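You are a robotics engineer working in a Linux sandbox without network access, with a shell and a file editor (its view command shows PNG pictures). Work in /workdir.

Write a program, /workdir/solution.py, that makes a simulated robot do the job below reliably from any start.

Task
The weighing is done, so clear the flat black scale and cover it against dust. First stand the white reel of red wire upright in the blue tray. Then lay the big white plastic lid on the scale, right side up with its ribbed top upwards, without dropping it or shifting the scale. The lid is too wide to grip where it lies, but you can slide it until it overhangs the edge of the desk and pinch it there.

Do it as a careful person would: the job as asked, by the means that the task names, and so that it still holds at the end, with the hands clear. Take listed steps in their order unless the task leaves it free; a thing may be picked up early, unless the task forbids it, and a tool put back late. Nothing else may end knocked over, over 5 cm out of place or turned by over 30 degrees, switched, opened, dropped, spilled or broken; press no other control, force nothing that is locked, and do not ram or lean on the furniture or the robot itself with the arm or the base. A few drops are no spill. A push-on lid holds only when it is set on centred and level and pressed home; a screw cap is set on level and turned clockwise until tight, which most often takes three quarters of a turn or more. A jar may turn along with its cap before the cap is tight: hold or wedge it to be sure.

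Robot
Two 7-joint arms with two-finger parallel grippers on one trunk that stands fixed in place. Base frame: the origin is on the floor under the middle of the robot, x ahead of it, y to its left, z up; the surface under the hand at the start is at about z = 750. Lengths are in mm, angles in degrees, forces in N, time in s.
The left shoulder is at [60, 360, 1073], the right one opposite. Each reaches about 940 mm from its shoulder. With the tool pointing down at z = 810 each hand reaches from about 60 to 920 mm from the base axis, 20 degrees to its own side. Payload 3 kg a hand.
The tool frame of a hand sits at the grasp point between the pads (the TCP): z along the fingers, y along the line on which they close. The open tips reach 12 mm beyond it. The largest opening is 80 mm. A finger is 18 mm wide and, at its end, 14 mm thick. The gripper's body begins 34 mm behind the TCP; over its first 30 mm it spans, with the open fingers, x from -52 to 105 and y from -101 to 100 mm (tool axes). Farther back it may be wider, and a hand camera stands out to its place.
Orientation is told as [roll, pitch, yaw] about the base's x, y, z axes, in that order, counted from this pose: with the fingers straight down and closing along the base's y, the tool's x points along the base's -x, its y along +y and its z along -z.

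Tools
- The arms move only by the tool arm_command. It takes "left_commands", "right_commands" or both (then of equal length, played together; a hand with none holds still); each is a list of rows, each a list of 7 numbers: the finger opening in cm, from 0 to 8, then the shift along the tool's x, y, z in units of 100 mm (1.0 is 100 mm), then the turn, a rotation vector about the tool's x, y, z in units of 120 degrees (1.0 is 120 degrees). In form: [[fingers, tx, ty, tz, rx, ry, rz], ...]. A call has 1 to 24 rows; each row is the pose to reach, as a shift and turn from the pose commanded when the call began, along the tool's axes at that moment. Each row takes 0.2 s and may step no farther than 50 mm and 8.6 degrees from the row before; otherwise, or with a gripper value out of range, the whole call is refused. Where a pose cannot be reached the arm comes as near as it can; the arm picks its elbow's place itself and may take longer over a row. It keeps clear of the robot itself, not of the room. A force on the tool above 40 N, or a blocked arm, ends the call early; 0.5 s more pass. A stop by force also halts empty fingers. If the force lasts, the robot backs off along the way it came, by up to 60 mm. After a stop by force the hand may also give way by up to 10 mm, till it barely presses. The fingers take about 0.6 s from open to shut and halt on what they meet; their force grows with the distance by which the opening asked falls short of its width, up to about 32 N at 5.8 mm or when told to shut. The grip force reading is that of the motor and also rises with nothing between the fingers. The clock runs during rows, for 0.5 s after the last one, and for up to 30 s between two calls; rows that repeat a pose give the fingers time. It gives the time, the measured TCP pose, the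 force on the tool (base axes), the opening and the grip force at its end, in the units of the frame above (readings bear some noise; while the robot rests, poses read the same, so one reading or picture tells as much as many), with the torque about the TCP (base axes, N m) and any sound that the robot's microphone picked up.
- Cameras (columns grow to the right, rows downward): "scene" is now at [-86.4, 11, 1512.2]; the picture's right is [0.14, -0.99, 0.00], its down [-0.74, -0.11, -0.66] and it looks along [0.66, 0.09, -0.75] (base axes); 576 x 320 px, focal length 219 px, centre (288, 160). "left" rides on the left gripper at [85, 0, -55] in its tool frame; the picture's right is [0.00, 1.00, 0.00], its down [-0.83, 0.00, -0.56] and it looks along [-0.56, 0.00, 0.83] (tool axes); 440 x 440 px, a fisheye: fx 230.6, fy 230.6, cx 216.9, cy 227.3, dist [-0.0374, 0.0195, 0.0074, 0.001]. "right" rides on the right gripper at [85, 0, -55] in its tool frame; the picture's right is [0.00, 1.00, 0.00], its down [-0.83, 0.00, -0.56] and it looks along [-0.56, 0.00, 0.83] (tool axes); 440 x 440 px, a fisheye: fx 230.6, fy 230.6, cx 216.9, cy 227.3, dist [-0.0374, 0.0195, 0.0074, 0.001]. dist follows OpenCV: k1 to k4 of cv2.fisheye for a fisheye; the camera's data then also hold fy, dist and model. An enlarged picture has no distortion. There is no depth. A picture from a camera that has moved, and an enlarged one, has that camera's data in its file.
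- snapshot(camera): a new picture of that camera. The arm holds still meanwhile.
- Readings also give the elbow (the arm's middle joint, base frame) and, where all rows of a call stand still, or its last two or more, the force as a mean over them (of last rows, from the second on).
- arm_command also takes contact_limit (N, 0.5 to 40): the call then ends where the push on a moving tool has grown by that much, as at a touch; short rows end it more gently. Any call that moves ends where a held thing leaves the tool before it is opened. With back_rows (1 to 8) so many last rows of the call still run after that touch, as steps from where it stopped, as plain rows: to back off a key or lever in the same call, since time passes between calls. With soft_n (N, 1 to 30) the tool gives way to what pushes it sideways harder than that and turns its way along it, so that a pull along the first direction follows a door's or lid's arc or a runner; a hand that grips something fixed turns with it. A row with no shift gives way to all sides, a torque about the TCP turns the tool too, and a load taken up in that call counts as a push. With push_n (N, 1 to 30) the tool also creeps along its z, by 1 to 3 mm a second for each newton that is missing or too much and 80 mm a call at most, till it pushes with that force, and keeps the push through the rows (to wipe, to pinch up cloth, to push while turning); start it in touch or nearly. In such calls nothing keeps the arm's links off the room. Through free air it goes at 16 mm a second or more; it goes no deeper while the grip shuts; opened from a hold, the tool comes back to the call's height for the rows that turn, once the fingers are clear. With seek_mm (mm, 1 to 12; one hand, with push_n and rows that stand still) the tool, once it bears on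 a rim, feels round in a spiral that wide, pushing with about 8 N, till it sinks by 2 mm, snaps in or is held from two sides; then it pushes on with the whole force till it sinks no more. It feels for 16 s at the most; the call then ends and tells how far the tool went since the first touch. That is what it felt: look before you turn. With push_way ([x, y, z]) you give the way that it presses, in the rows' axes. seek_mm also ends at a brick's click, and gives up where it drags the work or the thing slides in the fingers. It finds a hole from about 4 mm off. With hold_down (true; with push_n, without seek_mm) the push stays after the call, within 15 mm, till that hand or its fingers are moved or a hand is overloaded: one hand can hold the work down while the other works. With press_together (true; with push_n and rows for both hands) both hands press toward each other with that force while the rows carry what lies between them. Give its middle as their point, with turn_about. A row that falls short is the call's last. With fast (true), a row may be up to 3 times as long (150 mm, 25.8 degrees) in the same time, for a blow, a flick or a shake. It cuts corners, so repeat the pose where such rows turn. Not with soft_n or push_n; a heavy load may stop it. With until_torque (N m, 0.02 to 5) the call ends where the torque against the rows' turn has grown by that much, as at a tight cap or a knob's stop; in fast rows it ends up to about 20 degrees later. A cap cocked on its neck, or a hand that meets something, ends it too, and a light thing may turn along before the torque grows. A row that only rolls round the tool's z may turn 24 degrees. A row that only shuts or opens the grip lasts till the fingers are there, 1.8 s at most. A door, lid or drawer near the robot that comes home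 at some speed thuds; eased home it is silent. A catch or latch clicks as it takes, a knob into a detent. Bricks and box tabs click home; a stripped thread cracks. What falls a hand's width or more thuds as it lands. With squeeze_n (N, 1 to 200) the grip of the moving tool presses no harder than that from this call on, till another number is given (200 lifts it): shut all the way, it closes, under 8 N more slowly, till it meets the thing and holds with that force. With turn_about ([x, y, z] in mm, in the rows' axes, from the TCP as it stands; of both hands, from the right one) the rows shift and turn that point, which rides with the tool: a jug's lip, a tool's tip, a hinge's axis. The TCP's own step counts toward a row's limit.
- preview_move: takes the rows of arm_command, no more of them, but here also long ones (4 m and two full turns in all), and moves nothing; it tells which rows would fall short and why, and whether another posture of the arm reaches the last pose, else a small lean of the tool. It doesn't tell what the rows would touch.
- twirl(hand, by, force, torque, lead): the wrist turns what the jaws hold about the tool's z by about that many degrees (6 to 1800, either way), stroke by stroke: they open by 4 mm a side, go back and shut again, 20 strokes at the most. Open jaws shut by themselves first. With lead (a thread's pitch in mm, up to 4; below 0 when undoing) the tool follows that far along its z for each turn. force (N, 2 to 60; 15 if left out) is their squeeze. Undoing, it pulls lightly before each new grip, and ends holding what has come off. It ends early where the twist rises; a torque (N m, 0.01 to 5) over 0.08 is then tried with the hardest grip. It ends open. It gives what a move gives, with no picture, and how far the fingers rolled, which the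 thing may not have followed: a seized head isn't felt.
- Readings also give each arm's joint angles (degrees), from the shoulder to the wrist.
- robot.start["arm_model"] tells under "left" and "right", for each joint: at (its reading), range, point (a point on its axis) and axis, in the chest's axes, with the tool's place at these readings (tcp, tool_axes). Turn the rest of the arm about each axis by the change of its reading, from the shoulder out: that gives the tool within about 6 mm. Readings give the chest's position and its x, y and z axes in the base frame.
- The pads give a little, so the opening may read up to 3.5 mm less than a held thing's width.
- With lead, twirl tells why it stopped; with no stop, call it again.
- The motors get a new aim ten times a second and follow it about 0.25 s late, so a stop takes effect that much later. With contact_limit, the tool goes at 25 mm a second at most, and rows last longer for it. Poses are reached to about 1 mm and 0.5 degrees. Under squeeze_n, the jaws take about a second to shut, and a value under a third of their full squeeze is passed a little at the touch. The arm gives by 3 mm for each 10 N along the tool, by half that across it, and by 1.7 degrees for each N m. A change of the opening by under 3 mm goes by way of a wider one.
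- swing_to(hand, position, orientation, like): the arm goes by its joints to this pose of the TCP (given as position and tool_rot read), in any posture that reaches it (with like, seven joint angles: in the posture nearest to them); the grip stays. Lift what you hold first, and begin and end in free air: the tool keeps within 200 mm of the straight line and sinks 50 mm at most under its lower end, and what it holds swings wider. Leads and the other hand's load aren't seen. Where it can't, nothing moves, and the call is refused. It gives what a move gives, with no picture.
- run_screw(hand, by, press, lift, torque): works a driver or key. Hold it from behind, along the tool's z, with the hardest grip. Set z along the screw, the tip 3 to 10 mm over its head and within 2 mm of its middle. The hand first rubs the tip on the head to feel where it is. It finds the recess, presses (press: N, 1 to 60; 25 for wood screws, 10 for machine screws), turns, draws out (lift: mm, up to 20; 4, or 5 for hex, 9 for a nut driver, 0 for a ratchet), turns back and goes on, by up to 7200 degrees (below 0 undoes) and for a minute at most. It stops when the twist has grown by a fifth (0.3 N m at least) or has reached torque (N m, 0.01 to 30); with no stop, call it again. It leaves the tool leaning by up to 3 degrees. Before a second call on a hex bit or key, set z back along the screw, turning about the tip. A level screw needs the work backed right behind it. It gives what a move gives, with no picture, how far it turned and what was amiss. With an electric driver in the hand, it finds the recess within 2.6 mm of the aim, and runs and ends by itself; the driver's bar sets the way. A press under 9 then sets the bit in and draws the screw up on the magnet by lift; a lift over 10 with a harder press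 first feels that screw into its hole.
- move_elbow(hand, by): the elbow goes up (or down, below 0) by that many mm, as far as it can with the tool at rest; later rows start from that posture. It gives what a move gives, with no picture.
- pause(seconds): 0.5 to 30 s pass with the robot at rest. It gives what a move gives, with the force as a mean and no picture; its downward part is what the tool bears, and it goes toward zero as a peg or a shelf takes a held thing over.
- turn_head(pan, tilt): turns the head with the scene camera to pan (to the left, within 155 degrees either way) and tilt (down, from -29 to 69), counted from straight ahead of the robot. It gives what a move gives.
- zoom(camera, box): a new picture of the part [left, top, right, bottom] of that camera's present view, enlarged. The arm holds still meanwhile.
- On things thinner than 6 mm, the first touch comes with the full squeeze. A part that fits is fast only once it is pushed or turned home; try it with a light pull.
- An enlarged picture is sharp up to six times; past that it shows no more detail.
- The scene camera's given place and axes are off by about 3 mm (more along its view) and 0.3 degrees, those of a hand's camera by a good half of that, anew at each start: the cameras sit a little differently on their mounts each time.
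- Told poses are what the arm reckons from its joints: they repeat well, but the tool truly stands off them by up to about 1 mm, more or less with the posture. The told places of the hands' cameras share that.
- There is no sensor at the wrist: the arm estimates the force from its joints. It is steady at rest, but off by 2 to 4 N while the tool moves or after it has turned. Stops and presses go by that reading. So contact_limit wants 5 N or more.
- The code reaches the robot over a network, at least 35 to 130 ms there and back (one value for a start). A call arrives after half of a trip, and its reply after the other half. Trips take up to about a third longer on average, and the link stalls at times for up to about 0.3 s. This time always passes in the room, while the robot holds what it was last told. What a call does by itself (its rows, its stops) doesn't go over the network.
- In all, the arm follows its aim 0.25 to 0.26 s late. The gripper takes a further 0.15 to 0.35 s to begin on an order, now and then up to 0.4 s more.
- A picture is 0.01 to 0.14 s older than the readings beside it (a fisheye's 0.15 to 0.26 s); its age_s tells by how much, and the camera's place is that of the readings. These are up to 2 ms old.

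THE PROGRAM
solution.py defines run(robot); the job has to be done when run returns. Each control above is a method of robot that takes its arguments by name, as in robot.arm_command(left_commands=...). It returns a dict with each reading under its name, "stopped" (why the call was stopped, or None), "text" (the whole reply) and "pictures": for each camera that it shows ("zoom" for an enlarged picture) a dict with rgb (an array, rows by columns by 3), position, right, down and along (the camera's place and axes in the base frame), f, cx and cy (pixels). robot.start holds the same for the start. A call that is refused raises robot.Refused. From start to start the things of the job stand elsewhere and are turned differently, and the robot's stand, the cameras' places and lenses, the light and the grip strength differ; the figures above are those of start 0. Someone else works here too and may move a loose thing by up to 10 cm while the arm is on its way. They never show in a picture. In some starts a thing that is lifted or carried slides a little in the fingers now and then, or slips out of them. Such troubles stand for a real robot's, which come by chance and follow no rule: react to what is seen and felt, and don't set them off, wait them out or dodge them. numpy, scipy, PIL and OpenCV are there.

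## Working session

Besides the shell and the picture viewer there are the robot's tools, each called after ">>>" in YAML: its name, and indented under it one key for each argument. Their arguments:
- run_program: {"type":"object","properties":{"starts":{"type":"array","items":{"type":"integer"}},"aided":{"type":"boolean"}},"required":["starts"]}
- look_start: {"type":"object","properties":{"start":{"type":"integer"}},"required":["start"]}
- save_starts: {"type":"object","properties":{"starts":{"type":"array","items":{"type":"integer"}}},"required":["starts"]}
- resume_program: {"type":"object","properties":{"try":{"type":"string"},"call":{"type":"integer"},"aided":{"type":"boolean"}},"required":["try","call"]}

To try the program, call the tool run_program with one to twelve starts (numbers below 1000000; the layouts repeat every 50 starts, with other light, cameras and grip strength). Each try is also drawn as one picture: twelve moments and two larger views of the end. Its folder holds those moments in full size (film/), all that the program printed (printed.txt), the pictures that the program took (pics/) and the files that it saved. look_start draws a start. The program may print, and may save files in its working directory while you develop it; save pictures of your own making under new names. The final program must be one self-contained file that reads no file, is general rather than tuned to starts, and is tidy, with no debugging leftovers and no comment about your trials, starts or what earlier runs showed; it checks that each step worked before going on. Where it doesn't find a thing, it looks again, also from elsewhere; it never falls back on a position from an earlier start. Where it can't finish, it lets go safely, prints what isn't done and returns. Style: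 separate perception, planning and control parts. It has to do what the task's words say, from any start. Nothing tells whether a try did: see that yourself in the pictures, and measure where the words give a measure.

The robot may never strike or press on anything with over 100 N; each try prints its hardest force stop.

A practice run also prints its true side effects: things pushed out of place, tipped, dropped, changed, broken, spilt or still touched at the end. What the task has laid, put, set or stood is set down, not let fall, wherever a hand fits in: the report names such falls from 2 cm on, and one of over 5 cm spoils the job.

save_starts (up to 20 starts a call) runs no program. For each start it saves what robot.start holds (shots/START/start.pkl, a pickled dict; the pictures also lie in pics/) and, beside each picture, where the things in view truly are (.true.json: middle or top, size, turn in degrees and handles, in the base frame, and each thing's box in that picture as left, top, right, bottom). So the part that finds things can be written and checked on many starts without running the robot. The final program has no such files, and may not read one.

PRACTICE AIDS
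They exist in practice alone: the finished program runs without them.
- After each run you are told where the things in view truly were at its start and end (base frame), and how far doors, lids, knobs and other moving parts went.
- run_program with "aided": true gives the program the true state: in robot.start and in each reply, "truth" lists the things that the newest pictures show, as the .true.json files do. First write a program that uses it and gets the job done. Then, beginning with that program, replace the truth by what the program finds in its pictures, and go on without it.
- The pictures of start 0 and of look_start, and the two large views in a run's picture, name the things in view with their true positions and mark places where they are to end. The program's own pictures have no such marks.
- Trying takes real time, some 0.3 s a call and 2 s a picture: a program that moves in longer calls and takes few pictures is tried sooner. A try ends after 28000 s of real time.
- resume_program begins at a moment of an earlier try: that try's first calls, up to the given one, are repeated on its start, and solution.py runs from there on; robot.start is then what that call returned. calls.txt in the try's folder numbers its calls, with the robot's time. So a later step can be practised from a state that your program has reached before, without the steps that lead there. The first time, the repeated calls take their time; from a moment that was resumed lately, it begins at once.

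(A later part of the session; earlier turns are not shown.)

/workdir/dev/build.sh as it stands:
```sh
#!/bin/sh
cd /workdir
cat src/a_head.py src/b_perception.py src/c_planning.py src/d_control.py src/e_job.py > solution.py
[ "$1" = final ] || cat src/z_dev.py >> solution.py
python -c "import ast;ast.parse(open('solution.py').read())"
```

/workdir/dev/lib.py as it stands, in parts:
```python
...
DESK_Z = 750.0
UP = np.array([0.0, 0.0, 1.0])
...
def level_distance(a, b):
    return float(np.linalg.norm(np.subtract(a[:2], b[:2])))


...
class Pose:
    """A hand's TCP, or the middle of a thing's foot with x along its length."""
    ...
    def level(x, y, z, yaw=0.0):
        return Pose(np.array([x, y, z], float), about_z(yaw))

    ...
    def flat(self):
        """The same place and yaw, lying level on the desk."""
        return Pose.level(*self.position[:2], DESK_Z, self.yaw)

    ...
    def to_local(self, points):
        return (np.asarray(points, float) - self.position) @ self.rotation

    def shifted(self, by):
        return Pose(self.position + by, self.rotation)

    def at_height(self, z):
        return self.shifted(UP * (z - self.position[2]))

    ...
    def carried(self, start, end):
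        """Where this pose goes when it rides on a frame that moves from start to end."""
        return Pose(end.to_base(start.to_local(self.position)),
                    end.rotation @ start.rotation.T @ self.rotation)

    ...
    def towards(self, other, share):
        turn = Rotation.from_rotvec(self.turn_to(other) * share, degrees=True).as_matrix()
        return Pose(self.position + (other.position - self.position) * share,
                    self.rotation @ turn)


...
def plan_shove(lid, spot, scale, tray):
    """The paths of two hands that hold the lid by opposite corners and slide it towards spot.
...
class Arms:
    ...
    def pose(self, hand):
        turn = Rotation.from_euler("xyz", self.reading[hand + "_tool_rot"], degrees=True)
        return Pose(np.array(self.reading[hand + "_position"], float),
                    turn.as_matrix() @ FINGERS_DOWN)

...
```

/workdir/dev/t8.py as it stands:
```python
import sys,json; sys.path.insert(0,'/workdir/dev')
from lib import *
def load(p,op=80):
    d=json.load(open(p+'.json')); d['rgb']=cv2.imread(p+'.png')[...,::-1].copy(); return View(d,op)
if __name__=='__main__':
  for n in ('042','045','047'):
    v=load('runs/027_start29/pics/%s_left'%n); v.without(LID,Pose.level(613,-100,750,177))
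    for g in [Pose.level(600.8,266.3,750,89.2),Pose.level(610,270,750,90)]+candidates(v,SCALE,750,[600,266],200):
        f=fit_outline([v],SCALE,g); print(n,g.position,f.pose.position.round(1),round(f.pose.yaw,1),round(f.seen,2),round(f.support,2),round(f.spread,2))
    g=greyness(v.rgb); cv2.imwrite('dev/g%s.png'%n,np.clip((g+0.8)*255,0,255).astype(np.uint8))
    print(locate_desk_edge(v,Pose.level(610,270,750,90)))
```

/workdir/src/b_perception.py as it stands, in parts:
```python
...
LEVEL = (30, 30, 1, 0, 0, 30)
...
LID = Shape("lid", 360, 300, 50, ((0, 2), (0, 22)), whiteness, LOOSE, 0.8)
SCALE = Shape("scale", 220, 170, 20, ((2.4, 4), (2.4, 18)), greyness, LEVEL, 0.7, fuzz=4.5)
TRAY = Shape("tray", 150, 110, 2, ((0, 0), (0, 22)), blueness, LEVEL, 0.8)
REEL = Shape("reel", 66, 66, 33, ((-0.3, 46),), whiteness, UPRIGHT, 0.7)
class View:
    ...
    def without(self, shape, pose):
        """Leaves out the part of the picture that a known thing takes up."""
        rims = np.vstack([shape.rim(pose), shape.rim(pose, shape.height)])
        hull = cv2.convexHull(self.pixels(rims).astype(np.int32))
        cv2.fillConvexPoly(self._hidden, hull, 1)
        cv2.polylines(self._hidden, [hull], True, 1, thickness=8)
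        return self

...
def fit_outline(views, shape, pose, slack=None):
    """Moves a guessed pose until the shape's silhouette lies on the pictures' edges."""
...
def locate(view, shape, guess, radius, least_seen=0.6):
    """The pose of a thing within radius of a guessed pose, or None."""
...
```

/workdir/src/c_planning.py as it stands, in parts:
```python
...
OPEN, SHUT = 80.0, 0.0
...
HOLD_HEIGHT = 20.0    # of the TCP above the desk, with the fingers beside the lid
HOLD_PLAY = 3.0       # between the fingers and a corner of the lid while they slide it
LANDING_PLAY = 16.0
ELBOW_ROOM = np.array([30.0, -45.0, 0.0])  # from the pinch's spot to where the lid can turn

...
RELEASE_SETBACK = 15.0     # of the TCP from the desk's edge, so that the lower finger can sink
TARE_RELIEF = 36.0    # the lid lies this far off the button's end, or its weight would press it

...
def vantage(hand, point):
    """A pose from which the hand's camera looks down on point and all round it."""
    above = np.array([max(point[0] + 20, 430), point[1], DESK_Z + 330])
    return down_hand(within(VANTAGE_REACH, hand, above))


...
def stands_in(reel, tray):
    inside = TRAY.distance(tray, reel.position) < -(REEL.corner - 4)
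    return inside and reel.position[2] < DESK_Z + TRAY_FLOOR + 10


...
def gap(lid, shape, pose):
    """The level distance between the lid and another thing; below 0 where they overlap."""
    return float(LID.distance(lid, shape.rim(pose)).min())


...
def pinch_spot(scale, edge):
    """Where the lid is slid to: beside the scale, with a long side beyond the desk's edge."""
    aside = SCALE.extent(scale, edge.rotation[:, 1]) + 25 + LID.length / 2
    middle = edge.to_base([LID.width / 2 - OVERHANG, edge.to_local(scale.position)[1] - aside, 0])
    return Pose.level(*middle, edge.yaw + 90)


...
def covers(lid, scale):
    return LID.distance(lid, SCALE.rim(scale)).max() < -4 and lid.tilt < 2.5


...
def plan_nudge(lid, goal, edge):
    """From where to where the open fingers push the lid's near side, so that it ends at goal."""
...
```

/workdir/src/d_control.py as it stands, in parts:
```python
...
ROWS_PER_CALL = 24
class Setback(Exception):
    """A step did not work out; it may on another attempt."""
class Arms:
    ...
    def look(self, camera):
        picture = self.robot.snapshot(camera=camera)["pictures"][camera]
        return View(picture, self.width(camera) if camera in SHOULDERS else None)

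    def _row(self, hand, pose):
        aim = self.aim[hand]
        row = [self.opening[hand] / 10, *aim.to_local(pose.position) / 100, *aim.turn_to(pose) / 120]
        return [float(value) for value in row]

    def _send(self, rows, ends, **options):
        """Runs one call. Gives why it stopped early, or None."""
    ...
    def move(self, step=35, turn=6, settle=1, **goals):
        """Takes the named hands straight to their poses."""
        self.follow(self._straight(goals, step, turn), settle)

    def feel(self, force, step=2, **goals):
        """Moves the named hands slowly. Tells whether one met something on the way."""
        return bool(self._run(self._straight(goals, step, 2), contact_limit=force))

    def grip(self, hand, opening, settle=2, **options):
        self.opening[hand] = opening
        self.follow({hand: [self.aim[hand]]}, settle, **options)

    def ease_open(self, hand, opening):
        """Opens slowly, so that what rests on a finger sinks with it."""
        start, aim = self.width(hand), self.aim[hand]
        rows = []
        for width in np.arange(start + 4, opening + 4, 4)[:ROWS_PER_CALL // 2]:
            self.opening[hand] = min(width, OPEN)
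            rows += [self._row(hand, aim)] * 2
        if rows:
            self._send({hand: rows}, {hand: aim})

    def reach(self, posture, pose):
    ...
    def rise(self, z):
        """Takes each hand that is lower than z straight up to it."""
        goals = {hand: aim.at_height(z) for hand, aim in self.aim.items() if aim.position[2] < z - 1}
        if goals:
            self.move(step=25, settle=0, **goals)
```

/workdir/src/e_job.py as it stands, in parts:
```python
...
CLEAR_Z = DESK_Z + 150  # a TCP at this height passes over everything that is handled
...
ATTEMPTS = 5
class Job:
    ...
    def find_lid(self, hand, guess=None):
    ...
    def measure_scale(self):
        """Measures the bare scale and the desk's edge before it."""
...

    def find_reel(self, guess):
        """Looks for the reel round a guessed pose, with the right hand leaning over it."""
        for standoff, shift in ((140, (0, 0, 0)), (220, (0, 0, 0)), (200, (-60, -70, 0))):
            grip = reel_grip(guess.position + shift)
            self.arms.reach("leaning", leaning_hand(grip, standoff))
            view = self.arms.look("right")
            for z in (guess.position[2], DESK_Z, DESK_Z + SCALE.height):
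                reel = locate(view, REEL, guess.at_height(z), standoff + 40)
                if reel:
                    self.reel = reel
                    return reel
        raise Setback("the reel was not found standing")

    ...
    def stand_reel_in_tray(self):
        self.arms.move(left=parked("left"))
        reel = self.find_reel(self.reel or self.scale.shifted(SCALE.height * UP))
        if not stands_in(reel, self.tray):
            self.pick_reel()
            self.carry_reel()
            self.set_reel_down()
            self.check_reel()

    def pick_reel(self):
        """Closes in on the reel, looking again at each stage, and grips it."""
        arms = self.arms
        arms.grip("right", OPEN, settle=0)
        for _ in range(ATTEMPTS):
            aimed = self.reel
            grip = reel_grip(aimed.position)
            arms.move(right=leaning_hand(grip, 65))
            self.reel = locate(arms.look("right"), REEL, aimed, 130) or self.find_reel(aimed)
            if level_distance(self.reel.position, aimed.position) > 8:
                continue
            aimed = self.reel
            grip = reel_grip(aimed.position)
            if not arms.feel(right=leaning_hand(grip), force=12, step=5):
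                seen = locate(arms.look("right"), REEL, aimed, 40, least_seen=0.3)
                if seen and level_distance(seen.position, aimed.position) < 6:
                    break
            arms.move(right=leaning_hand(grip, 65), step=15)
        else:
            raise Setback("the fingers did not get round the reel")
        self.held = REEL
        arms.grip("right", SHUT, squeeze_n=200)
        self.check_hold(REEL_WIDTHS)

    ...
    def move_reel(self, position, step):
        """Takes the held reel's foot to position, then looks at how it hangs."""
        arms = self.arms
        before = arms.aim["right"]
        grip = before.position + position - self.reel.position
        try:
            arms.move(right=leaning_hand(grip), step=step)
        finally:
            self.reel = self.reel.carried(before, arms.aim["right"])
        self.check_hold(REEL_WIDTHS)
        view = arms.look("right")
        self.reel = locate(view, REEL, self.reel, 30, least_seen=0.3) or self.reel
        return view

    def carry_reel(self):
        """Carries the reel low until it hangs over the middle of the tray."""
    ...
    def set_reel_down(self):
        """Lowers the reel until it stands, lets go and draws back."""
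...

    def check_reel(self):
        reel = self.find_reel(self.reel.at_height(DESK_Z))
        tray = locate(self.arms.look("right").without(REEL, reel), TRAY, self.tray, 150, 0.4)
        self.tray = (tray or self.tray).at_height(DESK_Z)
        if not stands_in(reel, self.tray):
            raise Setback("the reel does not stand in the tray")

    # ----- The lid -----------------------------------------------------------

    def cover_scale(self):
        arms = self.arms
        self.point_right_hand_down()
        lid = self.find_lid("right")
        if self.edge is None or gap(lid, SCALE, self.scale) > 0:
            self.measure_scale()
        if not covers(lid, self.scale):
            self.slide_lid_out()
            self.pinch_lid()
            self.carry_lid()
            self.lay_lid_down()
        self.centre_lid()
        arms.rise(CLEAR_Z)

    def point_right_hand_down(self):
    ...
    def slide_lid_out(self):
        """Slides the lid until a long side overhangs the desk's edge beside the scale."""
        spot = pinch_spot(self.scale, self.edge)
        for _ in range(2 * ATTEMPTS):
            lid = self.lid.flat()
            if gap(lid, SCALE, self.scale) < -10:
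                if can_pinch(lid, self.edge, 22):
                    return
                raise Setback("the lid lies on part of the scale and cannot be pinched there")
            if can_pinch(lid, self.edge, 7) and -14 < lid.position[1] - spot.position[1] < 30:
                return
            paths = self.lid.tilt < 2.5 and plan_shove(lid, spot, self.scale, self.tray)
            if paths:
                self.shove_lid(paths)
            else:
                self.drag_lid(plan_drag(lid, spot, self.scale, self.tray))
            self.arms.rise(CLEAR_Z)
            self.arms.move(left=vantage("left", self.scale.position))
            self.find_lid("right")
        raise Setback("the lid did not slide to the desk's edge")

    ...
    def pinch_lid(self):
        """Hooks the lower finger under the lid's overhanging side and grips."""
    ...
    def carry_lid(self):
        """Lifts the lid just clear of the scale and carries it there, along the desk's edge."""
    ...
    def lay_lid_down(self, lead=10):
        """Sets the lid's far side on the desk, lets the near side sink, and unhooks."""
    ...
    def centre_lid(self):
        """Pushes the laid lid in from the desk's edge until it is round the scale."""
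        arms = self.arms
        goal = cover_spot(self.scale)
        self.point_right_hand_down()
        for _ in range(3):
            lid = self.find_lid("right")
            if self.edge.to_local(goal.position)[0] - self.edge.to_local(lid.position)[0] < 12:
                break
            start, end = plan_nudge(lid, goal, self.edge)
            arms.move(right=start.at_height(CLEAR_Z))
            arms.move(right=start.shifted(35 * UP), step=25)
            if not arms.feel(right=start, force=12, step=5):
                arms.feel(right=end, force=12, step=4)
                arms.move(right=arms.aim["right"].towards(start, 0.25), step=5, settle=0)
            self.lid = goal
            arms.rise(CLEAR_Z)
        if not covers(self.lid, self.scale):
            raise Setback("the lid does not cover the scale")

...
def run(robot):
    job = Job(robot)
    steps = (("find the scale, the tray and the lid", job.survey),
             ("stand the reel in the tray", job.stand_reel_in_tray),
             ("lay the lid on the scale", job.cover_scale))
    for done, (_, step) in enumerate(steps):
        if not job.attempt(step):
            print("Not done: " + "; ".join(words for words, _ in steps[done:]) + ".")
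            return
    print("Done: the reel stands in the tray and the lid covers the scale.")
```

```bash
cd /workdir; python - <<'E'
def sub(p,*pairs):
    s=open(p).read()
    for a,b in pairs:
        assert s.count(a)==1,(p,a,s.count(a))
        s=s.replace(a,b)
    open(p,'w').write(s)
sub('src/c_planning.py',
("""HOLD_PLAY = 3.0       # between the fingers and a corner of the lid while they slide it
LANDING_PLAY = 16.0
""","""HOLD_PLAY = 0.0       # between the fingers and a corner of the lid while they slide it
LANDING_PLAY = 16.0   # and while they come down beside it or leave it
"""),
("TARE_RELIEF = 36.0 ","TARE_RELIEF = 34.0 "))
sub('src/d_control.py',
("""        start, aim = self.width(hand), self.aim[hand]
        rows = []
        for width in np.arange(start + 4, opening + 4, 4)[:ROWS_PER_CALL // 2]:
            self.opening[hand] = min(width, OPEN)
            rows += [self._row(hand, aim)] * 2
        if rows:
            self._send({hand: rows}, {hand: aim})
""","""        for width in np.arange(self.width(hand) + 4, opening, 4):
            self.grip(hand, width, settle=0)
"""))
sub('src/e_job.py',
("""        reel = self.find_reel(self.reel or self.scale.shifted(SCALE.height * UP))
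        if not stands_in(reel, self.tray):
            self.pick_reel()
            self.carry_reel()
            self.set_reel_down()
            self.check_reel()
""","""        if self.reel_stands_in_tray():
            return
        self.pick_reel()
        self.carry_reel()
        self.set_reel_down()
        if not self.reel_stands_in_tray():
            raise Setback("the reel does not stand in the tray")

    def reel_stands_in_tray(self):
        reel = self.find_reel(self.reel or self.scale.shifted(SCALE.height * UP))
        if level_distance(reel.position, self.tray.position) < 200:
            view = self.arms.look("right").without(REEL, reel)
            tray = locate(view, TRAY, self.tray, 150, least_seen=0.4)
            self.tray = (tray or self.tray).at_height(DESK_Z)
        return stands_in(reel, self.tray)
"""),
("""    def check_reel(self):
        reel = self.find_reel(self.reel.at_height(DESK_Z))
        tray = locate(self.arms.look("right").without(REEL, reel), TRAY, self.tray, 150, 0.4)
        self.tray = (tray or self.tray).at_height(DESK_Z)
        if not stands_in(reel, self.tray):
            raise Setback("the reel does not stand in the tray")

""",""),
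("""        self.reel = self.reel.carried(before, arms.aim["right"])
        arms.grip("right", OPEN)
""","""        self.reel = self.reel.carried(before, arms.aim["right"]).at_height(DESK_Z)
        arms.grip("right", OPEN)
"""),
("""        arms = self.arms
        self.point_right_hand_down()
        lid = self.find_lid("right")
        if self.edge is None or gap(lid, SCALE, self.scale) > 0:
            self.measure_scale()
        if not covers(lid, self.scale):
            self.slide_lid_out()
            self.pinch_lid()
            self.carry_lid()
            self.lay_lid_down()
        self.centre_lid()
        arms.rise(CLEAR_Z)
""","""        self.point_right_hand_down()
        self.find_lid_and_scale()
        if not covers(self.lid, self.scale):
            self.slide_lid_out()
            self.pinch_lid()
            self.carry_lid()
            self.lay_lid_down()
        self.centre_lid()
"""),
("""    def find_reel(self, guess):
""","""    def find_lid_and_scale(self):
        lid = self.find_lid("right")
        if self.edge is None or gap(lid, SCALE, self.scale) > 0:
            self.measure_scale()

    def find_reel(self, guess):
"""),
("""        spot = pinch_spot(self.scale, self.edge)
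        for _ in range(2 * ATTEMPTS):
            lid = self.lid.flat()
""","""        for _ in range(2 * ATTEMPTS):
            lid, spot = self.lid.flat(), pinch_spot(self.scale, self.edge)
"""),
("""            self.arms.move(left=vantage("left", self.scale.position))
            self.find_lid("right")
""","""            self.arms.move(left=vantage("left", self.scale.position))
            self.find_lid_and_scale()
"""),
("""        for _ in range(3):
            lid = self.find_lid("right")
            if self.edge.to_local(goal.position)[0] - self.edge.to_local(lid.position)[0] < 12:
                break
            start, end = plan_nudge(lid, goal, self.edge)
""","""        self.find_lid("right")
        for _ in range(2):
            if (goal.position - self.lid.position) @ self.edge.rotation[:, 0] < 12:
                break
            start, end = plan_nudge(self.lid, goal, self.edge)
"""),
("""                arms.feel(right=end, force=12, step=4)
                arms.move(right=arms.aim["right"].towards(start, 0.25), step=5, settle=0)
            self.lid = goal
            arms.rise(CLEAR_Z)
""","""                # Slowly: a lid that slides briskly over the tare button trips it.
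                arms.feel(right=end, force=12, step=0.7)
                arms.move(right=arms.aim["right"].towards(start, 0.25), step=5, settle=0)
            arms.rise(CLEAR_Z)
            self.find_lid("right", goal)
"""),
("""             ("lay the lid on the scale", job.cover_scale))
""","""             ("lay the lid on the scale", job.cover_scale),
             ("see that the reel still stands in the tray", job.stand_reel_in_tray))
"""))
E
dev/build.sh; awk 'length>100{print FILENAME": "FNR}' src/[a-e]*.py
```

```text
src/d_control.py: 36
src/d_control.py: 114
src/e_job.py: 267
src/e_job.py: 301
```

>>> run_program:
  starts: [0,1,3,4,7,13]
  aided: true

```text
start 0: the program ran to its end; ended at 201 s after 118 calls; force stops 0; side effects: none; picture: runs/031_start0/film.png
truly, at the start (base frame, mm): red wire reel middle [560.0, 152.0, 791.0], turned -90.0 degrees; blue board tray top [840.0, -100.0, 752.0], turned -90.0 degrees; box lid middle [575.0, -194.0, 762.0], turned 105.0 degrees; parts scale middle [560.0, 170.0, 759.0], turned 180.0 degrees; parts scale tare button middle [505.0, 256.0, 769.0], slid to -0.0 (shut 0.0, open 2.0); pliers middle [693.0, 418.0, 758.0], turned -84.0 degrees; blue board tray middle [840.0, -100.0, 761.0], turned -90.0 degrees; driver board middle [990.0, -255.0, 760.0], turned 91.0 degrees
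truly, at the end (base frame, mm): red wire reel middle [840.0, -105.0, 775.0], turned -117.0 degrees; blue board tray top [840.0, -100.0, 752.0], turned -90.0 degrees; box lid middle [555.0, 136.0, 764.0], turned 90.0 degrees; blue board tray middle [840.0, -100.0, 761.0], turned -90.0 degrees; supply lead plug middle [770.0, 65.0, 753.0], turned -90.0 degrees; driver power lead middle [971.0, -108.0, 752.0]; number 4 gate lead middle [973.0, -110.0, 752.0]; number 2 gate lead middle [983.0, -109.0, 753.0]; number 3 gate lead middle [988.0, -104.0, 753.0]; number 1 gate lead middle [992.0, -100.0, 752.0]; 4A gate lead plug middle [997.0, -202.0, 753.0], turned -110.0 degrees; red plug middle [1006.0, -63.0, 753.0], turned 122.0 degrees; green plug middle [941.0, -310.0, 753.0], turned -53.0 degrees; 2A gate lead plug middle [1013.0, -178.0, 753.0], turned 52.0 degrees; driver board middle [990.0, -255.0, 760.0], turned 91.0 degrees; 3A gate lead plug middle [1010.0, -197.0, 753.0], turned -133.0 degrees
truly, parts that move: parts scale tare button slides from 0 (shut) to 2 (open) mm: -0 at the start, -0 to 0.3 on the way, 0.3 at the end; bench supply voltage knob turns from 0 (shut) to 270 (open) degrees: 0 at the start, 0 to 0 on the way, 0 at the end; bench supply current limit knob turns from 0 (shut) to 270 (open) degrees: 135 at the start, 135 to 135 on the way, 135 at the end; bench supply power button slides from 0 (shut) to 2 (open) mm: -0 at the start, -0 to -0 on the way, -0 at the end; kit tester function knob turns from 0 (shut) to 270 (open) degrees: 0 at the start, 0 to 0 on the way, 0 at the end
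Done: the reel stands in the tray and the lid covers the scale.

start 1: the program ran to its end; ended at 767 s after 555 calls; force stops 0; side effects: none; picture: runs/031_start1/film.png
truly, at the start (base frame, mm): red wire reel middle [510.0, 202.0, 791.0], turned -90.0 degrees; blue board tray top [790.0, -50.0, 752.0], turned -90.0 degrees; box lid middle [486.0, -180.0, 762.0], turned 76.0 degrees; parts scale middle [510.0, 220.0, 759.0], turned 180.0 degrees; parts scale tare button middle [455.0, 306.0, 769.0], slid to -0.0 (shut 0.0, open 2.0); blue board tray middle [790.0, -50.0, 761.0], turned -90.0 degrees; pliers middle [643.0, 468.0, 758.0], turned -84.0 degrees; bench supply voltage knob middle [846.0, 246.0, 812.0], turned to 0.0 degrees (shut 0.0, open 270.0); bench supply current limit knob middle [846.0, 295.0, 812.0], turned to 135.0 degrees (shut 0.0, open 270.0); cross screwdriver middle [795.0, 430.0, 765.0], turned -86.0 degrees; black supply lead middle [837.0, 172.0, 752.0]; kit tester function knob middle [871.0, 379.0, 808.0], turned to 0.0 degrees (shut 0.0, open 270.0); red supply lead middle [844.0, 166.0, 752.0]; driver board middle [940.0, -205.0, 760.0], turned 91.0 degrees; number 4 gate lead middle [923.0, -60.0, 752.0]; number 2 gate lead middle [933.0, -59.0, 753.0]
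truly, at the end (base frame, mm): red wire reel middle [796.0, -48.0, 775.0], turned -120.0 degrees; blue board tray top [790.0, -50.0, 752.0], turned -90.0 degrees; box lid middle [486.0, -180.0, 762.0], turned 76.0 degrees; parts scale middle [510.0, 220.0, 759.0], turned 180.0 degrees; parts scale tare button middle [455.0, 306.0, 769.0], slid to -0.0 (shut 0.0, open 2.0); bench supply voltage knob middle [846.0, 246.0, 812.0], turned to 0.0 degrees (shut 0.0, open 270.0); bench supply current limit knob middle [846.0, 295.0, 812.0], turned to 135.0 degrees (shut 0.0, open 270.0); pliers middle [643.0, 468.0, 758.0], turned -84.0 degrees; blue board tray middle [790.0, -50.0, 761.0], turned -90.0 degrees
truly, parts that move: parts scale tare button slides from 0 (shut) to 2 (open) mm: -0 at the start, -0 to -0 on the way, -0 at the end; bench supply voltage knob turns from 0 (shut) to 270 (open) degrees: 0 at the start, 0 to 0 on the way, 0 at the end; bench supply current limit knob turns from 0 (shut) to 270 (open) degrees: 135 at the start, 135 to 135 on the way, 135 at the end; kit tester function knob turns from 0 (shut) to 270 (open) degrees: 0 at the start, 0 to 0 on the way, 0 at the end; bench supply power button slides from 0 (shut) to 2 (open) mm: -0 at the start, -0 to -0 on the way, -0 at the end; pulse rate knob turns from 0 (shut) to 270 (open) degrees: 0 at the start, 0 to 0 on the way, 0 at the end; pulse width knob turns from 0 (shut) to 270 (open) degrees: 0 at the start, 0 to 0 on the way, 0 at the end
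Setback: the lid did not slide to the desk's edge.
Setback: the lid did not slide to the desk's edge.
Setback: the lid did not slide to the desk's edge.
Setback: the lid did not slide to the desk's edge.
Setback: the lid did not slide to the desk's edge.
Not done: lay the lid on the scale; see that the reel still stands in the tray.

start 3: the program ran to its end; ended at 242 s after 150 calls; force stops 0; side effects: none; picture: runs/031_start3/film.png
truly, at the start (base frame, mm): red wire reel middle [610.0, 202.0, 791.0], turned -90.0 degrees; blue board tray top [890.0, -50.0, 752.0], turned -90.0 degrees; box lid middle [607.0, -246.0, 762.0], turned -86.0 degrees; parts scale middle [610.0, 220.0, 759.0], turned 180.0 degrees; parts scale tare button middle [555.0, 306.0, 769.0], slid to -0.0 (shut 0.0, open 2.0); pliers middle [743.0, 468.0, 758.0], turned -84.0 degrees; bench supply current limit knob middle [946.0, 295.0, 812.0], turned to 135.0 degrees (shut 0.0, open 270.0); bench supply voltage knob middle [946.0, 246.0, 812.0], turned to 0.0 degrees (shut 0.0, open 270.0)
truly, at the end (base frame, mm): red wire reel middle [890.0, -51.0, 775.0], turned -115.0 degrees; blue board tray top [890.0, -50.0, 752.0], turned -90.0 degrees; box lid middle [607.0, 188.0, 764.0], turned -90.0 degrees; blue board tray middle [890.0, -50.0, 761.0], turned -90.0 degrees; supply lead plug middle [820.0, 115.0, 753.0], turned -90.0 degrees; driver power lead middle [1021.0, -58.0, 752.0]; number 4 gate lead middle [1023.0, -60.0, 752.0]; number 2 gate lead middle [1033.0, -59.0, 753.0]; number 3 gate lead middle [1038.0, -54.0, 753.0]; number 1 gate lead middle [1042.0, -50.0, 752.0]; 4A gate lead plug middle [1047.0, -153.0, 753.0], turned -110.0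 degrees; red plug middle [1056.0, -13.0, 753.0], turned 122.0 degrees; green plug middle [991.0, -260.0, 753.0], turned -53.0 degrees; 2A gate lead plug middle [1063.0, -128.0, 753.0], turned 52.0 degrees; driver board middle [1040.0, -205.0, 760.0], turned 91.0 degrees; 3A gate lead plug middle [1060.0, -147.0, 753.0], turned -133.0 degrees
truly, parts that move: parts scale tare button slides from 0 (shut) to 2 (open) mm: -0 at the start, -0 to 0.3 on the way, 0.3 at the end; bench supply current limit knob turns from 0 (shut) to 270 (open) degrees: 135 at the start, 135 to 135 on the way, 135 at the end; bench supply voltage knob turns from 0 (shut) to 270 (open) degrees: 0 at the start, 0 to 0 on the way, 0 at the end; bench supply power button slides from 0 (shut) to 2 (open) mm: -0 at the start, -0 to -0 on the way, -0 at the end; kit tester function knob turns from 0 (shut) to 270 (open) degrees: 0 at the start, 0 to 0 on the way, 0 at the end; pulse rate knob turns from 0 (shut) to 270 (open) degrees: 0 at the start, 0 to 0 on the way, 0 at the end
Done: the reel stands in the tray and the lid covers the scale.

start 4: the program ran to its end; ended at 366 s after 247 calls; force stops 1, the hardest at 40 N; side effects: none; picture: runs/031_start4/film.png
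truly, at the start (base frame, mm): red wire reel middle [510.0, 152.0, 791.0], turned -90.0 degrees; blue board tray top [790.0, -100.0, 752.0], turned -90.0 degrees; box lid middle [479.0, -161.0, 762.0], turned -101.0 degrees; parts scale middle [510.0, 170.0, 759.0], turned -180.0 degrees; blue board tray middle [790.0, -100.0, 761.0], turned -90.0 degrees; parts scale tare button middle [455.0, 256.0, 769.0], slid to -0.0 (shut 0.0, open 2.0); supply lead plug middle [720.0, 65.0, 753.0], turned -90.0 degrees; bench supply voltage knob middle [846.0, 196.0, 812.0], turned to 0.0 degrees (shut 0.0, open 270.0); bench supply current limit knob middle [846.0, 245.0, 812.0], turned to 135.0 degrees (shut 0.0, open 270.0); pliers middle [643.0, 418.0, 758.0], turned -84.0 degrees; number 4 gate lead middle [923.0, -110.0, 752.0]; number 2 gate lead middle [933.0, -109.0, 753.0]; driver board middle [940.0, -255.0, 760.0], turned 92.0 degrees; kit tester function knob middle [871.0, 329.0, 808.0], turned to 0.0 degrees (shut 0.0, open 270.0); number 3 gate lead middle [938.0, -104.0, 753.0]; black supply lead middle [837.0, 122.0, 752.0]
truly, at the end (base frame, mm): red wire reel middle [791.0, -99.0, 775.0], turned -119.0 degrees; blue board tray top [790.0, -100.0, 752.0], turned -90.0 degrees; box lid middle [506.0, 136.0, 764.0], turned -90.0 degrees; blue board tray middle [790.0, -100.0, 761.0], turned -90.0 degrees; supply lead plug middle [720.0, 65.0, 753.0], turned -90.0 degrees; driver power lead middle [921.0, -108.0, 752.0]; number 4 gate lead middle [923.0, -110.0, 752.0]; number 2 gate lead middle [933.0, -109.0, 753.0]; number 3 gate lead middle [938.0, -104.0, 753.0]; number 1 gate lead middle [942.0, -100.0, 752.0]; 4A gate lead plug middle [947.0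, -202.0, 753.0], turned -110.0 degrees; red plug middle [956.0, -63.0, 753.0], turned 122.0 degrees; green plug middle [891.0, -310.0, 753.0], turned -53.0 degrees; 2A gate lead plug middle [963.0, -177.0, 753.0], turned 52.0 degrees; 3A gate lead plug middle [960.0, -197.0, 753.0], turned -133.0 degrees; driver board middle [940.0, -255.0, 760.0], turned 92.0 degrees
truly, parts that move: parts scale tare button slides from 0 (shut) to 2 (open) mm: -0 at the start, -0 to 0.3 on the way, 0.3 at the end; bench supply voltage knob turns from 0 (shut) to 270 (open) degrees: 0 at the start, 0 to 0 on the way, 0 at the end; bench supply current limit knob turns from 0 (shut) to 270 (open) degrees: 135 at the start, 135 to 135 on the way, 135 at the end; kit tester function knob turns from 0 (shut) to 270 (open) degrees: 0 at the start, 0 to 0 on the way, 0 at the end; bench supply power button slides from 0 (shut) to 2 (open) mm: -0 at the start, -0 to -0 on the way, -0 at the end
! 51 slide_lid<drag_lid<slide_lid_out stopped in row 3 (right hand): the force on the tool passed its limit at 40 N (the readings are from after the 
Setback: stopped in row 3 (right hand): the force on the tool passed its limit at 40 N (the readings are from after the stop); the commanded pose is now the measured one.
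Setback: the lid did not slide to the desk's edge.
Done: the reel stands in the tray and the lid covers the scale.

start 7: the program ran to its end; ended at 498 s after 323 calls; force stops 0; side effects: none; picture: runs/031_start7/film.png
truly, at the start (base frame, mm): red wire reel middle [610.0, 202.0, 791.0], turned -90.0 degrees; blue board tray top [890.0, -50.0, 752.0], turned -90.0 degrees; box lid middle [627.0, -238.0, 762.0], turned 5.0 degrees; parts scale middle [610.0, 220.0, 759.0], turned 180.0 degrees; parts scale tare button middle [555.0, 306.0, 769.0], slid to -0.0 (shut 0.0, open 2.0); pliers middle [743.0, 468.0, 758.0], turned -84.0 degrees
truly, at the end (base frame, mm): red wire reel middle [892.0, -52.0, 775.0], turned -115.0 degrees; blue board tray top [890.0, -50.0, 752.0], turned -90.0 degrees; box lid middle [610.0, 184.0, 764.0], turned -90.0 degrees; blue board tray middle [890.0, -50.0, 761.0], turned -90.0 degrees; supply lead plug middle [820.0, 115.0, 753.0], turned -90.0 degrees; driver power lead middle [1021.0, -58.0, 752.0]; number 4 gate lead middle [1023.0, -60.0, 752.0]; number 2 gate lead middle [1033.0, -59.0, 753.0]; number 3 gate lead middle [1038.0, -54.0, 753.0]; number 1 gate lead middle [1042.0, -50.0, 752.0]; 4A gate lead plug middle [1047.0, -153.0, 753.0], turned -110.0 degrees; red plug middle [1056.0, -13.0, 753.0], turned 122.0 degrees; green plug middle [991.0, -260.0, 753.0], turned -53.0 degrees; 2A gate lead plug middle [1063.0, -128.0, 753.0], turned 52.0 degrees; driver board middle [1040.0, -205.0, 760.0], turned 91.0 degrees; 3A gate lead plug middle [1060.0, -147.0, 753.0], turned -133.0 degrees
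truly, parts that move: parts scale tare button slides from 0 (shut) to 2 (open) mm: -0 at the start, -0 to 0.3 on the way, 0.3 at the end; bench supply voltage knob turns from 0 (shut) to 270 (open) degrees: 0 at the start, 0 to 0 on the way, 0 at the end; bench supply current limit knob turns from 0 (shut) to 270 (open) degrees: 135 at the start, 135 to 135 on the way, 135 at the end; bench supply power button slides from 0 (shut) to 2 (open) mm: -0 at the start, -0 to -0 on the way, -0 at the end; kit tester function knob turns from 0 (shut) to 270 (open) degrees: 0 at the start, 0 to 0 on the way, 0 at the end
Setback: the lid did not slide to the desk's edge.
Setback: the lid did not slide to the desk's edge.
Done: the reel stands in the tray and the lid covers the scale.

start 13: the program ran to its end; ended at 824 s after 645 calls; force stops 0; side effects: none; picture: runs/031_start13/film.png
truly, at the start (base frame, mm): red wire reel middle [610.0, 202.0, 791.0], turned -90.0 degrees; blue board tray top [890.0, -50.0, 752.0], turned -90.0 degrees; box lid middle [615.0, -122.0, 762.0], turned -171.0 degrees; parts scale middle [610.0, 220.0, 759.0], turned 180.0 degrees; parts scale tare button middle [555.0, 306.0, 769.0], slid to -0.0 (shut 0.0, open 2.0); pliers middle [743.0, 468.0, 758.0], turned -84.0 degrees; bench supply voltage knob middle [946.0, 246.0, 812.0], turned to 0.0 degrees (shut 0.0, open 270.0); bench supply current limit knob middle [946.0, 295.0, 812.0], turned to 135.0 degrees (shut 0.0, open 270.0); cross screwdriver middle [895.0, 430.0, 765.0], turned -86.0 degrees; blue board tray middle [890.0, -50.0, 761.0], turned -90.0 degrees; black supply lead middle [937.0, 172.0, 752.0]
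truly, at the end (base frame, mm): red wire reel middle [890.0, -50.0, 775.0], turned -115.0 degrees; blue board tray top [890.0, -50.0, 752.0], turned -90.0 degrees; box lid middle [587.0, -141.0, 762.0], turned 90.0 degrees; parts scale middle [610.0, 220.0, 759.0], turned 180.0 degrees; parts scale tare button middle [555.0, 306.0, 769.0], slid to -0.0 (shut 0.0, open 2.0); bench supply voltage knob middle [946.0, 246.0, 812.0], turned to 0.0 degrees (shut 0.0, open 270.0); bench supply current limit knob middle [946.0, 295.0, 812.0], turned to 135.0 degrees (shut 0.0, open 270.0); pliers middle [743.0, 468.0, 758.0], turned -84.0 degrees; blue board tray middle [890.0, -50.0, 761.0], turned -90.0 degrees
truly, parts that move: parts scale tare button slides from 0 (shut) to 2 (open) mm: -0 at the start, -0 to -0 on the way, -0 at the end; bench supply voltage knob turns from 0 (shut) to 270 (open) degrees: 0 at the start, 0 to 0 on the way, 0 at the end; bench supply current limit knob turns from 0 (shut) to 270 (open) degrees: 135 at the start, 135 to 135 on the way, 135 at the end; bench supply power button slides from 0 (shut) to 2 (open) mm: -0 at the start, -0 to -0 on the way, -0 at the end; kit tester function knob turns from 0 (shut) to 270 (open) degrees: 0 at the start, 0 to 0 on the way, 0 at the end
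Setback: the lid did not slide to the desk's edge.
Setback: the lid did not slide to the desk's edge.
Setback: the lid did not slide to the desk's edge.
Setback: the lid did not slide to the desk's edge.
Setback: the lid did not slide to the desk's edge.
Not done: lay the lid on the scale; see that the reel still stands in the tray.
```

```bash
cd /workdir; for s in 1 3 4 7 13; do echo == $s; grep -E "touchfit|feel<shove|lid \(|feel<drag" runs/031_start$s/log.txt | sed -E 's/ w80.0 g0//g; s/q\[[^]]*\]//g' | cut -c1-190 | head -11; done
```

```text
== 1
     lid ([491.3, -181.5, 742.8], 75.9, 'tilt 0.3 seen 1.00 sup 0.98 spr 0.36') ('TRUE', [486.0, -180.0, 762.0], 76.0, 0, [750.0, 773.0])
     lid ([491.5, -181.2, 742.5], 76.0, 'tilt 0.4 seen 1.00 sup 0.99 spr 0.37') ('TRUE', [486.0, -180.0, 762.0], 76.0, 0, [750.0, 773.0])
     touchfit [-8.3  5.3  4.2] seen 0.29 sup 0.93 spr 0.50
     lid ([491.6, -181.5, 742.4], 75.9, 'tilt 0.4 seen 1.00 sup 0.98 spr 0.37') ('TRUE', [486.0, -180.0, 762.0], 76.0, 0, [750.0, 773.0])
     touchfit [-8.5  5.9  4.9] seen 0.29 sup 0.93 spr 0.52
     lid ([491.7, -181.5, 742.6], 75.9, 'tilt 0.4 seen 1.00 sup 0.99 spr 0.37') ('TRUE', [486.0, -180.0, 762.0], 76.0, 0, [750.0, 773.0])
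     touchfit [-8.5  5.1  4. ] seen 0.29 sup 0.94 spr 0.50
     lid ([491.7, -181.3, 742.3], 75.9, 'tilt 0.5 seen 1.00 sup 0.98 spr 0.37') ('TRUE', [486.0, -180.0, 762.0], 76.0, 0, [750.0, 773.0])
     touchfit [-8.5  5.   4. ] seen 0.29 sup 0.93 spr 0.51
     lid ([492.1, -181.7, 742.4], 75.9, 'tilt 0.4 seen 1.00 sup 0.98 spr 0.37') ('TRUE', [486.0, -180.0, 762.0], 76.0, 0, [750.0, 773.0])
     touchfit [-9.2  6.   4.8] seen 0.29 sup 0.93 spr 0.50
== 3
     lid ([610.9, -247.7, 748.5], 93.8, 'tilt 0.5 seen 1.00 sup 1.00 spr 0.36') ('TRUE', [607.0, -246.0, 762.0], -86.0, 0, [750.0, 773.0])
     lid ([611.1, -247.8, 748.7], 93.8, 'tilt 0.3 seen 1.00 sup 1.00 spr 0.36') ('TRUE', [607.0, -246.0, 762.0], -86.0, 0, [750.0, 773.0])
     touchfit [-5.7  2.5  1.5] seen 0.31 sup 0.82 spr 0.48
38 t58 feel<shove_lid<slide_lid_out l [459.8, -87.6, 770.4] w80.1 g0 F[-0.1, 0.0, 1.0]  | r [761.7, -407.4, 769.6] w80.1 g0 F[-2.4, 0.1, -0.2]   
     touchfit [-6.7  3.1  1.7] seen 0.23 sup 0.72 spr 0.63
     lid ([611.0, -247.0, 748.5], 93.8, 'tilt 0.3 seen 1.00 sup 1.00 spr 0.37') ('TRUE', [607.0, -246.0, 762.0], -86.0, 0, [750.0, 773.0])
     touchfit [-4.6  0.7  0.2] seen 0.31 sup 0.83 spr 0.48
51 t74 feel<shove_lid<slide_lid_out l [460.1, -86.9, 769.5] w80.1 g0 F[0.9, 0.3, -0.2]  | r [762.4, -407.4, 769.3] w80.1 g0 F[0.9, 0.3, -0.5]   
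     touchfit [-8.7  3.3  2.8] seen 0.22 sup 0.70 spr 0.75
     lid ([610.3, -246.0, 749.2], 94.1, 'tilt 0.3 seen 1.00 sup 1.00 spr 0.36') ('TRUE', [607.0, -246.0, 762.0], -86.0, 0, [750.0, 773.0])
     touchfit [-5.5  1.3  2.6] seen 0.30 sup 0.76 spr 0.51
== 4
     lid ([480.0, -161.1, 748.8], 78.6, 'tilt 0.4 seen 1.00 sup 0.97 spr 0.34') ('TRUE', [479.0, -161.0, 762.0], -101.0, 0, [750.0, 773.0])
     lid ([481.3, -161.2, 748.7], 79.2, 'tilt 0.4 seen 1.00 sup 0.98 spr 0.38') ('TRUE', [479.0, -161.0, 762.0], -101.0, 0, [750.0, 773.0])
     touchfit [-4.6  5.2  4.6] seen 0.30 sup 1.00 spr 0.52
36 t57 feel<shove_lid<slide_lid_out l [376.4, 29.9, 772.0] F[-0.5, -0.9, 1.0]  | r [587.1, -354.0, 769.3] F[0.7, -0.2, -1.5]   
     touchfit [-5.5  7.   3.9] seen 0.21 sup 1.00 spr 0.64
     lid ([480.2, -160.7, 748.5], 78.6, 'tilt 0.4 seen 1.00 sup 0.98 spr 0.38') ('TRUE', [479.0, -161.0, 762.0], -101.0, 0, [750.0, 773.0])
47 t73 feel<drag_lid<slide_lid_out r [520.3, -131.4, 782.1] F[-2.6, -1.1, -0.6]  stopped in row 17 (right hand): the force on the tool changed by as much as was asked; the commanded pose now
     touchfit [-3.3  0.   1.1] seen 0.63 sup 0.55 spr 0.73
     lid ([480.6, -161.8, 747.7], 78.6, 'tilt 0.4 seen 1.00 sup 0.98 spr 0.38') ('TRUE', [479.0, -161.0, 762.0], -102.0, 0, [750.0, 773.0])
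     touchfit [-3.3  5.1  4.1] seen 0.30 sup 1.00 spr 0.53
62 t92 feel<shove_lid<slide_lid_out l [377.5, 31.3, 771.1] F[-0.4, -0.6, 1.6]  | r [584.5, -355.0, 770.3] F[0.0, 0.7, 0.0]   
== 7
     lid ([627.2, -239.0, 747.6], 5.4, 'tilt 0.1 seen 0.99 sup 1.00 spr 0.33') ('TRUE', [627.0, -238.0, 762.0], 5.0, 0, [750.0, 773.0])
     lid ([626.9, -238.6, 748.0], 5.5, 'tilt 0.2 seen 1.00 sup 1.00 spr 0.30') ('TRUE', [627.0, -238.0, 762.0], 5.0, 0, [750.0, 773.0])
     touchfit [  7.2  -5.4 -10.7] seen 0.36 sup 0.90 spr 0.46
     lid ([627.0, -238.4, 748.2], 5.4, 'tilt 0.3 seen 1.00 sup 1.00 spr 0.30') ('TRUE', [627.0, -238.0, 762.0], 5.0, 0, [750.0, 773.0])
     touchfit [  7.1  -5.7 -10.7] seen 0.35 sup 0.92 spr 0.47
     lid ([627.0, -238.1, 748.4], 5.4, 'tilt 0.3 seen 1.00 sup 1.00 spr 0.30') ('TRUE', [627.0, -238.0, 762.0], 5.0, 0, [750.0, 773.0])
     touchfit [ 6.5 -5.4 -9.7] seen 0.35 sup 0.94 spr 0.46
     lid ([626.1, -238.1, 748.4], 5.3, 'tilt 0.4 seen 1.00 sup 1.00 spr 0.31') ('TRUE', [627.0, -238.0, 762.0], 5.0, 0, [750.0, 773.0])
     touchfit [  8.3  -6.1 -10.8] seen 0.36 sup 0.93 spr 0.47
     lid ([626.7, -238.3, 748.1], 5.5, 'tilt 0.3 seen 1.00 sup 1.00 spr 0.30') ('TRUE', [627.0, -238.0, 762.0], 5.0, 0, [750.0, 773.0])
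     touchfit [  7.2  -5.6 -10.3] seen 0.35 sup 0.93 spr 0.47
== 13
     lid ([619.0, -121.6, 752.4], 8.6, 'tilt 0.2 seen 1.00 sup 1.00 spr 0.32') ('TRUE', [615.0, -122.0, 762.0], -171.0, 0, [750.0, 773.0])
     lid ([618.9, -121.2, 751.4], 8.7, 'tilt 0.0 seen 1.00 sup 1.00 spr 0.30') ('TRUE', [615.0, -122.0, 762.0], -171.0, 0, [750.0, 773.0])
     touchfit [-2.5  0.7  2.2] seen 0.30 sup 0.81 spr 0.74
38 t58 feel<shove_lid<slide_lid_out l [430.2, -9.1, 770.2] F[1.9, -0.4, -0.4]  | r [807.4, -232.6, 769.8] F[-0.3, -0.4, 0.4]   
     touchfit [-4.2  2.5  3.7] seen 0.23 sup 0.74 spr 1.04
     lid ([590.0, -139.8, 751.4], -90.0, 'tilt 0.3 seen 1.00 sup 1.00 spr 0.37') ('TRUE', [587.0, -141.0, 762.0], 90.0, 0, [750.0, 773.0])
     touchfit [-3.3  1.4  4.3] seen 0.30 sup 0.80 spr 0.76
56 t94 feel<shove_lid<slide_lid_out l [450.5, 29.5, 770.1] F[2.2, 1.4, 1.8]  | r [729.5, -309.1, 769.4] F[-1.1, -1.8, 0.3]   
     touchfit [-11.3   7.5   8.3] seen 0.20 sup 0.95 spr 0.64
     lid ([589.6, -139.5, 751.2], -89.9, 'tilt 0.3 seen 1.00 sup 1.00 spr 0.37') ('TRUE', [587.0, -141.0, 762.0], 90.0, 0, [750.0, 773.0])
     touchfit [-6.5  3.8  7.1] seen 0.29 sup 0.84 spr 0.85
```

```bash
cd /workdir; cat > dev/t12.py <<'E'
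from t8 import *
import glob,re
for s,true in ((1,(486,-180,76)),(3,(607,-246,94)),(4,(479,-161,79)),(7,(627,-238,5)),(13,(615,-122,9))):
    fs=sorted(glob.glob(f'runs/031_start{s}/pics/0*_left.json')); n=0
    for f in fs:
        d=json.load(open(f))
        if d['position'][2]<880:
            k=int(f.split('/')[-1][:3]); r=glob.glob(f'runs/031_start{s}/pics/{k+1:03d}_right.json')
            if not r: continue
            V=[load(f[:-5]),load(r[0][:-5])]; out=[]
            for slack in (LEVEL,(30,30,0,0,0,30)):
                for off in ((0,0),(25,0),(0,-25),(40,-40),(-60,60)):
                    g=Pose.level(true[0]+off[0],true[1]+off[1],750,true[2]); ft=fit_outline(V,LID,g,slack)
                    out.append('%d/%.1f'%(level_distance(ft.pose.position,g.position),ft.support))
                out.append('|')
            print(s,round(d['position'][2]),*out); n+=1
            if n==2: break
scale=Pose.level(510,170,750,90); edge=Pose.level(350,170,750,0); tray=Pose.level(790,-100,750,90)
spot=pinch_spot(scale,edge); print(spot.position)
for lid in (Pose.level(481.3,-161.2,750,79.2),Pose.level(480.2,-160.7,750,78.6)):
    P=plan_shove(lid,spot,scale,tray); print(P and (lid.carried(P['right'][1],P['right'][-2]).position,lid.carried(P['right'][1],P['right'][-2]).yaw))
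E
python dev/t12.py; grep -E "slide_lid<|lid \(|scale \(|edge \(" runs/031_start4/log.txt | sed -E 's/ w80.0 g0//g; s/q\[[^]]*\]//g' | cut -c1-150 | sed -n '4,14p;38,52p'
```

```text
1 861 4/0.9 28/0.9 29/0.9 31/0.3 47/0.1 | 1/0.8 26/0.8 24/0.8 31/0.3 49/0.1 |
1 861 5/0.9 28/0.9 15/0.4 31/0.3 55/0.1 | 1/0.8 26/0.8 14/0.4 31/0.3 57/0.1 |
3 861 1/0.8 12/0.3 25/0.8 40/0.4 28/0.1 | 0/0.8 12/0.3 24/0.9 40/0.4 30/0.1 |
3 826 2/0.7 10/0.4 7/0.4 24/0.5 18/0.4 | 1/0.7 15/0.4 5/0.4 21/0.4 18/0.3 |
4 863 5/1.0 27/1.0 29/1.0 51/0.3 20/0.1 | 0/0.8 25/0.8 25/0.8 51/0.3 15/0.1 |
4 828 7/1.0 14/0.6 1/0.6 31/0.4 57/0.2 | 0/0.8 13/0.6 3/0.5 32/0.4 61/0.3 |
7 862 9/0.9 8/0.4 20/0.9 34/0.3 35/0.1 | 2/0.8 8/0.4 25/0.8 34/0.3 35/0.1 |
7 861 9/0.9 8/0.4 10/0.4 42/0.5 48/0.1 | 2/0.8 8/0.4 11/0.4 40/0.5 48/0.1 |
13 860 1/0.8 7/0.5 11/0.5 22/0.1 53/0.2 | 3/0.8 7/0.5 10/0.5 22/0.1 53/0.2 |
13 826 3/0.7 5/0.6 16/0.6 13/0.2 26/0.0 | 5/0.7 6/0.5 12/0.6 14/0.2 26/0.0 |
[ 459. -145.  750.]
(array([ 459., -145.,  750.]), 89.99999999999999)
None
     scale ([507.2, 171.9, 748.5], 90.6, 'tilt 0.0 seen 1.00 sup 0.99 spr 0.35') ('TRUE', [510.0, 170.0, 759.0], 180.0, 0, [750.0, 768.0])
     edge ([347.1, 171.9, 750.0], -0.28)
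     lid ([480.2, -160.7, 748.5], 78.6, 'tilt 0.4 seen 1.00 sup 0.98 spr 0.38') ('TRUE', [479.0, -161.0, 762.0], -101.0, 0, [750.0, 773.0])
     scale ([507.2, 172.1, 748.0], 90.1, 'tilt 0.0 seen 1.00 sup 1.00 spr 0.35') ('TRUE', [510.0, 170.0, 759.0], 180.0, 0, [750.0, 768.0])
     edge ([347.1, 172.1, 750.0], -0.27)
51 t76 slide_lid<drag_lid<slide_lid_out r [521.0, -132.7, 781.8] F[-3.1, -1.7, 5.2]  stopped in row 3 (right hand): the force on the tool passed its l
     lid ([480.6, -161.8, 747.7], 78.6, 'tilt 0.4 seen 1.00 sup 0.98 spr 0.38') ('TRUE', [479.0, -161.0, 762.0], -102.0, 0, [750.0, 773.0])
     scale ([507.8, 172.3, 748.5], 90.5, 'tilt 0.0 seen 1.00 sup 1.00 spr 0.35') ('TRUE', [510.0, 170.0, 759.0], 180.0, 0, [750.0, 768.0])
     edge ([347.8, 172.3, 750.0], -0.29)
     lid ([480.0, -160.4, 747.4], 78.7, 'tilt 0.6 seen 1.00 sup 0.98 spr 0.38') ('TRUE', [479.0, -161.0, 762.0], -102.0, 0, [750.0, 773.0])
     scale ([507.1, 171.7, 748.2], 90.5, 'tilt 0.0 seen 1.00 sup 1.00 spr 0.37') ('TRUE', [510.0, 170.0, 759.0], 180.0, 0, [750.0, 768.0])
     lid ([485.6, -187.2, 748.1], 78.4, 'tilt 0.6 seen 1.00 sup 0.98 spr 0.38') ('TRUE', [485.0, -188.0, 762.0], -102.0, 0, [750.0, 773.0])
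     scale ([507.1, 171.8, 747.9], 90.4, 'tilt 0.0 seen 1.00 sup 1.00 spr 0.36') ('TRUE', [510.0, 170.0, 759.0], 180.0, 0, [750.0, 768.0])
     edge ([347.5, 171.8, 750.0], -0.13)
177 t233 slide_lid<shove_lid<slide_lid_out l [328.3, 14.5, 771.9] F[1.9, 0.1, 0.6]  | r [583.8, -302.6, 770.7] F[1.1, -1.9, 0.9]   
     lid ([457.7, -144.7, 748.4], 90.1, 'tilt 0.7 seen 1.00 sup 1.00 spr 0.37') ('TRUE', [456.0, -145.0, 762.0], -90.0, 0, [750.0, 773.0])
     scale ([507.0, 171.6, 748.6], 90.4, 'tilt 0.0 seen 1.00 sup 1.00 spr 0.36') ('TRUE', [510.0, 170.0, 759.0], 180.0, 0, [750.0, 768.0])
     edge ([347.0, 171.6, 750.0], -0.31)
     lid ([457.3, -144.9, 748.1], 90.2, 'tilt 0.7 seen 1.00 sup 1.00 spr 0.37') ('TRUE', [456.0, -145.0, 762.0], -90.0, 0, [750.0, 773.0])
     scale ([507.3, 171.5, 748.8], 90.6, 'tilt 0.0 seen 1.00 sup 1.00 spr 0.35') ('TRUE', [510.0, 170.0, 759.0], 180.0, 0, [750.0, 768.0])
     edge ([347.2, 171.5, 750.0], -0.29)
     lid ([457.0, -141.7, 747.6], 90.4, 'tilt 0.6 seen 1.00 sup 1.00 spr 0.37') ('TRUE', [456.0, -145.0, 762.0], -90.0, 0, [750.0, 773.0])
     lid ([456.5, -142.0, 747.3], 90.4, 'tilt 0.8 seen 1.00 sup 0.98 spr 0.37') ('TRUE', [456.0, -145.0, 762.0], -90.0, 0, [750.0, 773.0])
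     lid ([456.1, -140.4, 794.2], 91.0, 'tilt 4.5 seen 1.00 sup 0.98 spr 0.36') ('TRUE', [456.0, -143.0, 808.0], -89.0, 4, [786.0, 831.0])
     lid ([457.6, 137.7, 795.6], 90.3, 'tilt 4.4 seen 1.00 sup 0.98 spr 0.35') ('TRUE', [459.0, 136.0, 809.0], -90.0, 4, [787.0, 832.0])
     lid ([454.5, 137.7, 750.6], 90.6, 'tilt 0.8 seen 1.00 sup 0.98 spr 0.37') ('TRUE', [455.0, 136.0, 764.0], -90.0, 1, [751.0, 778.0])
```

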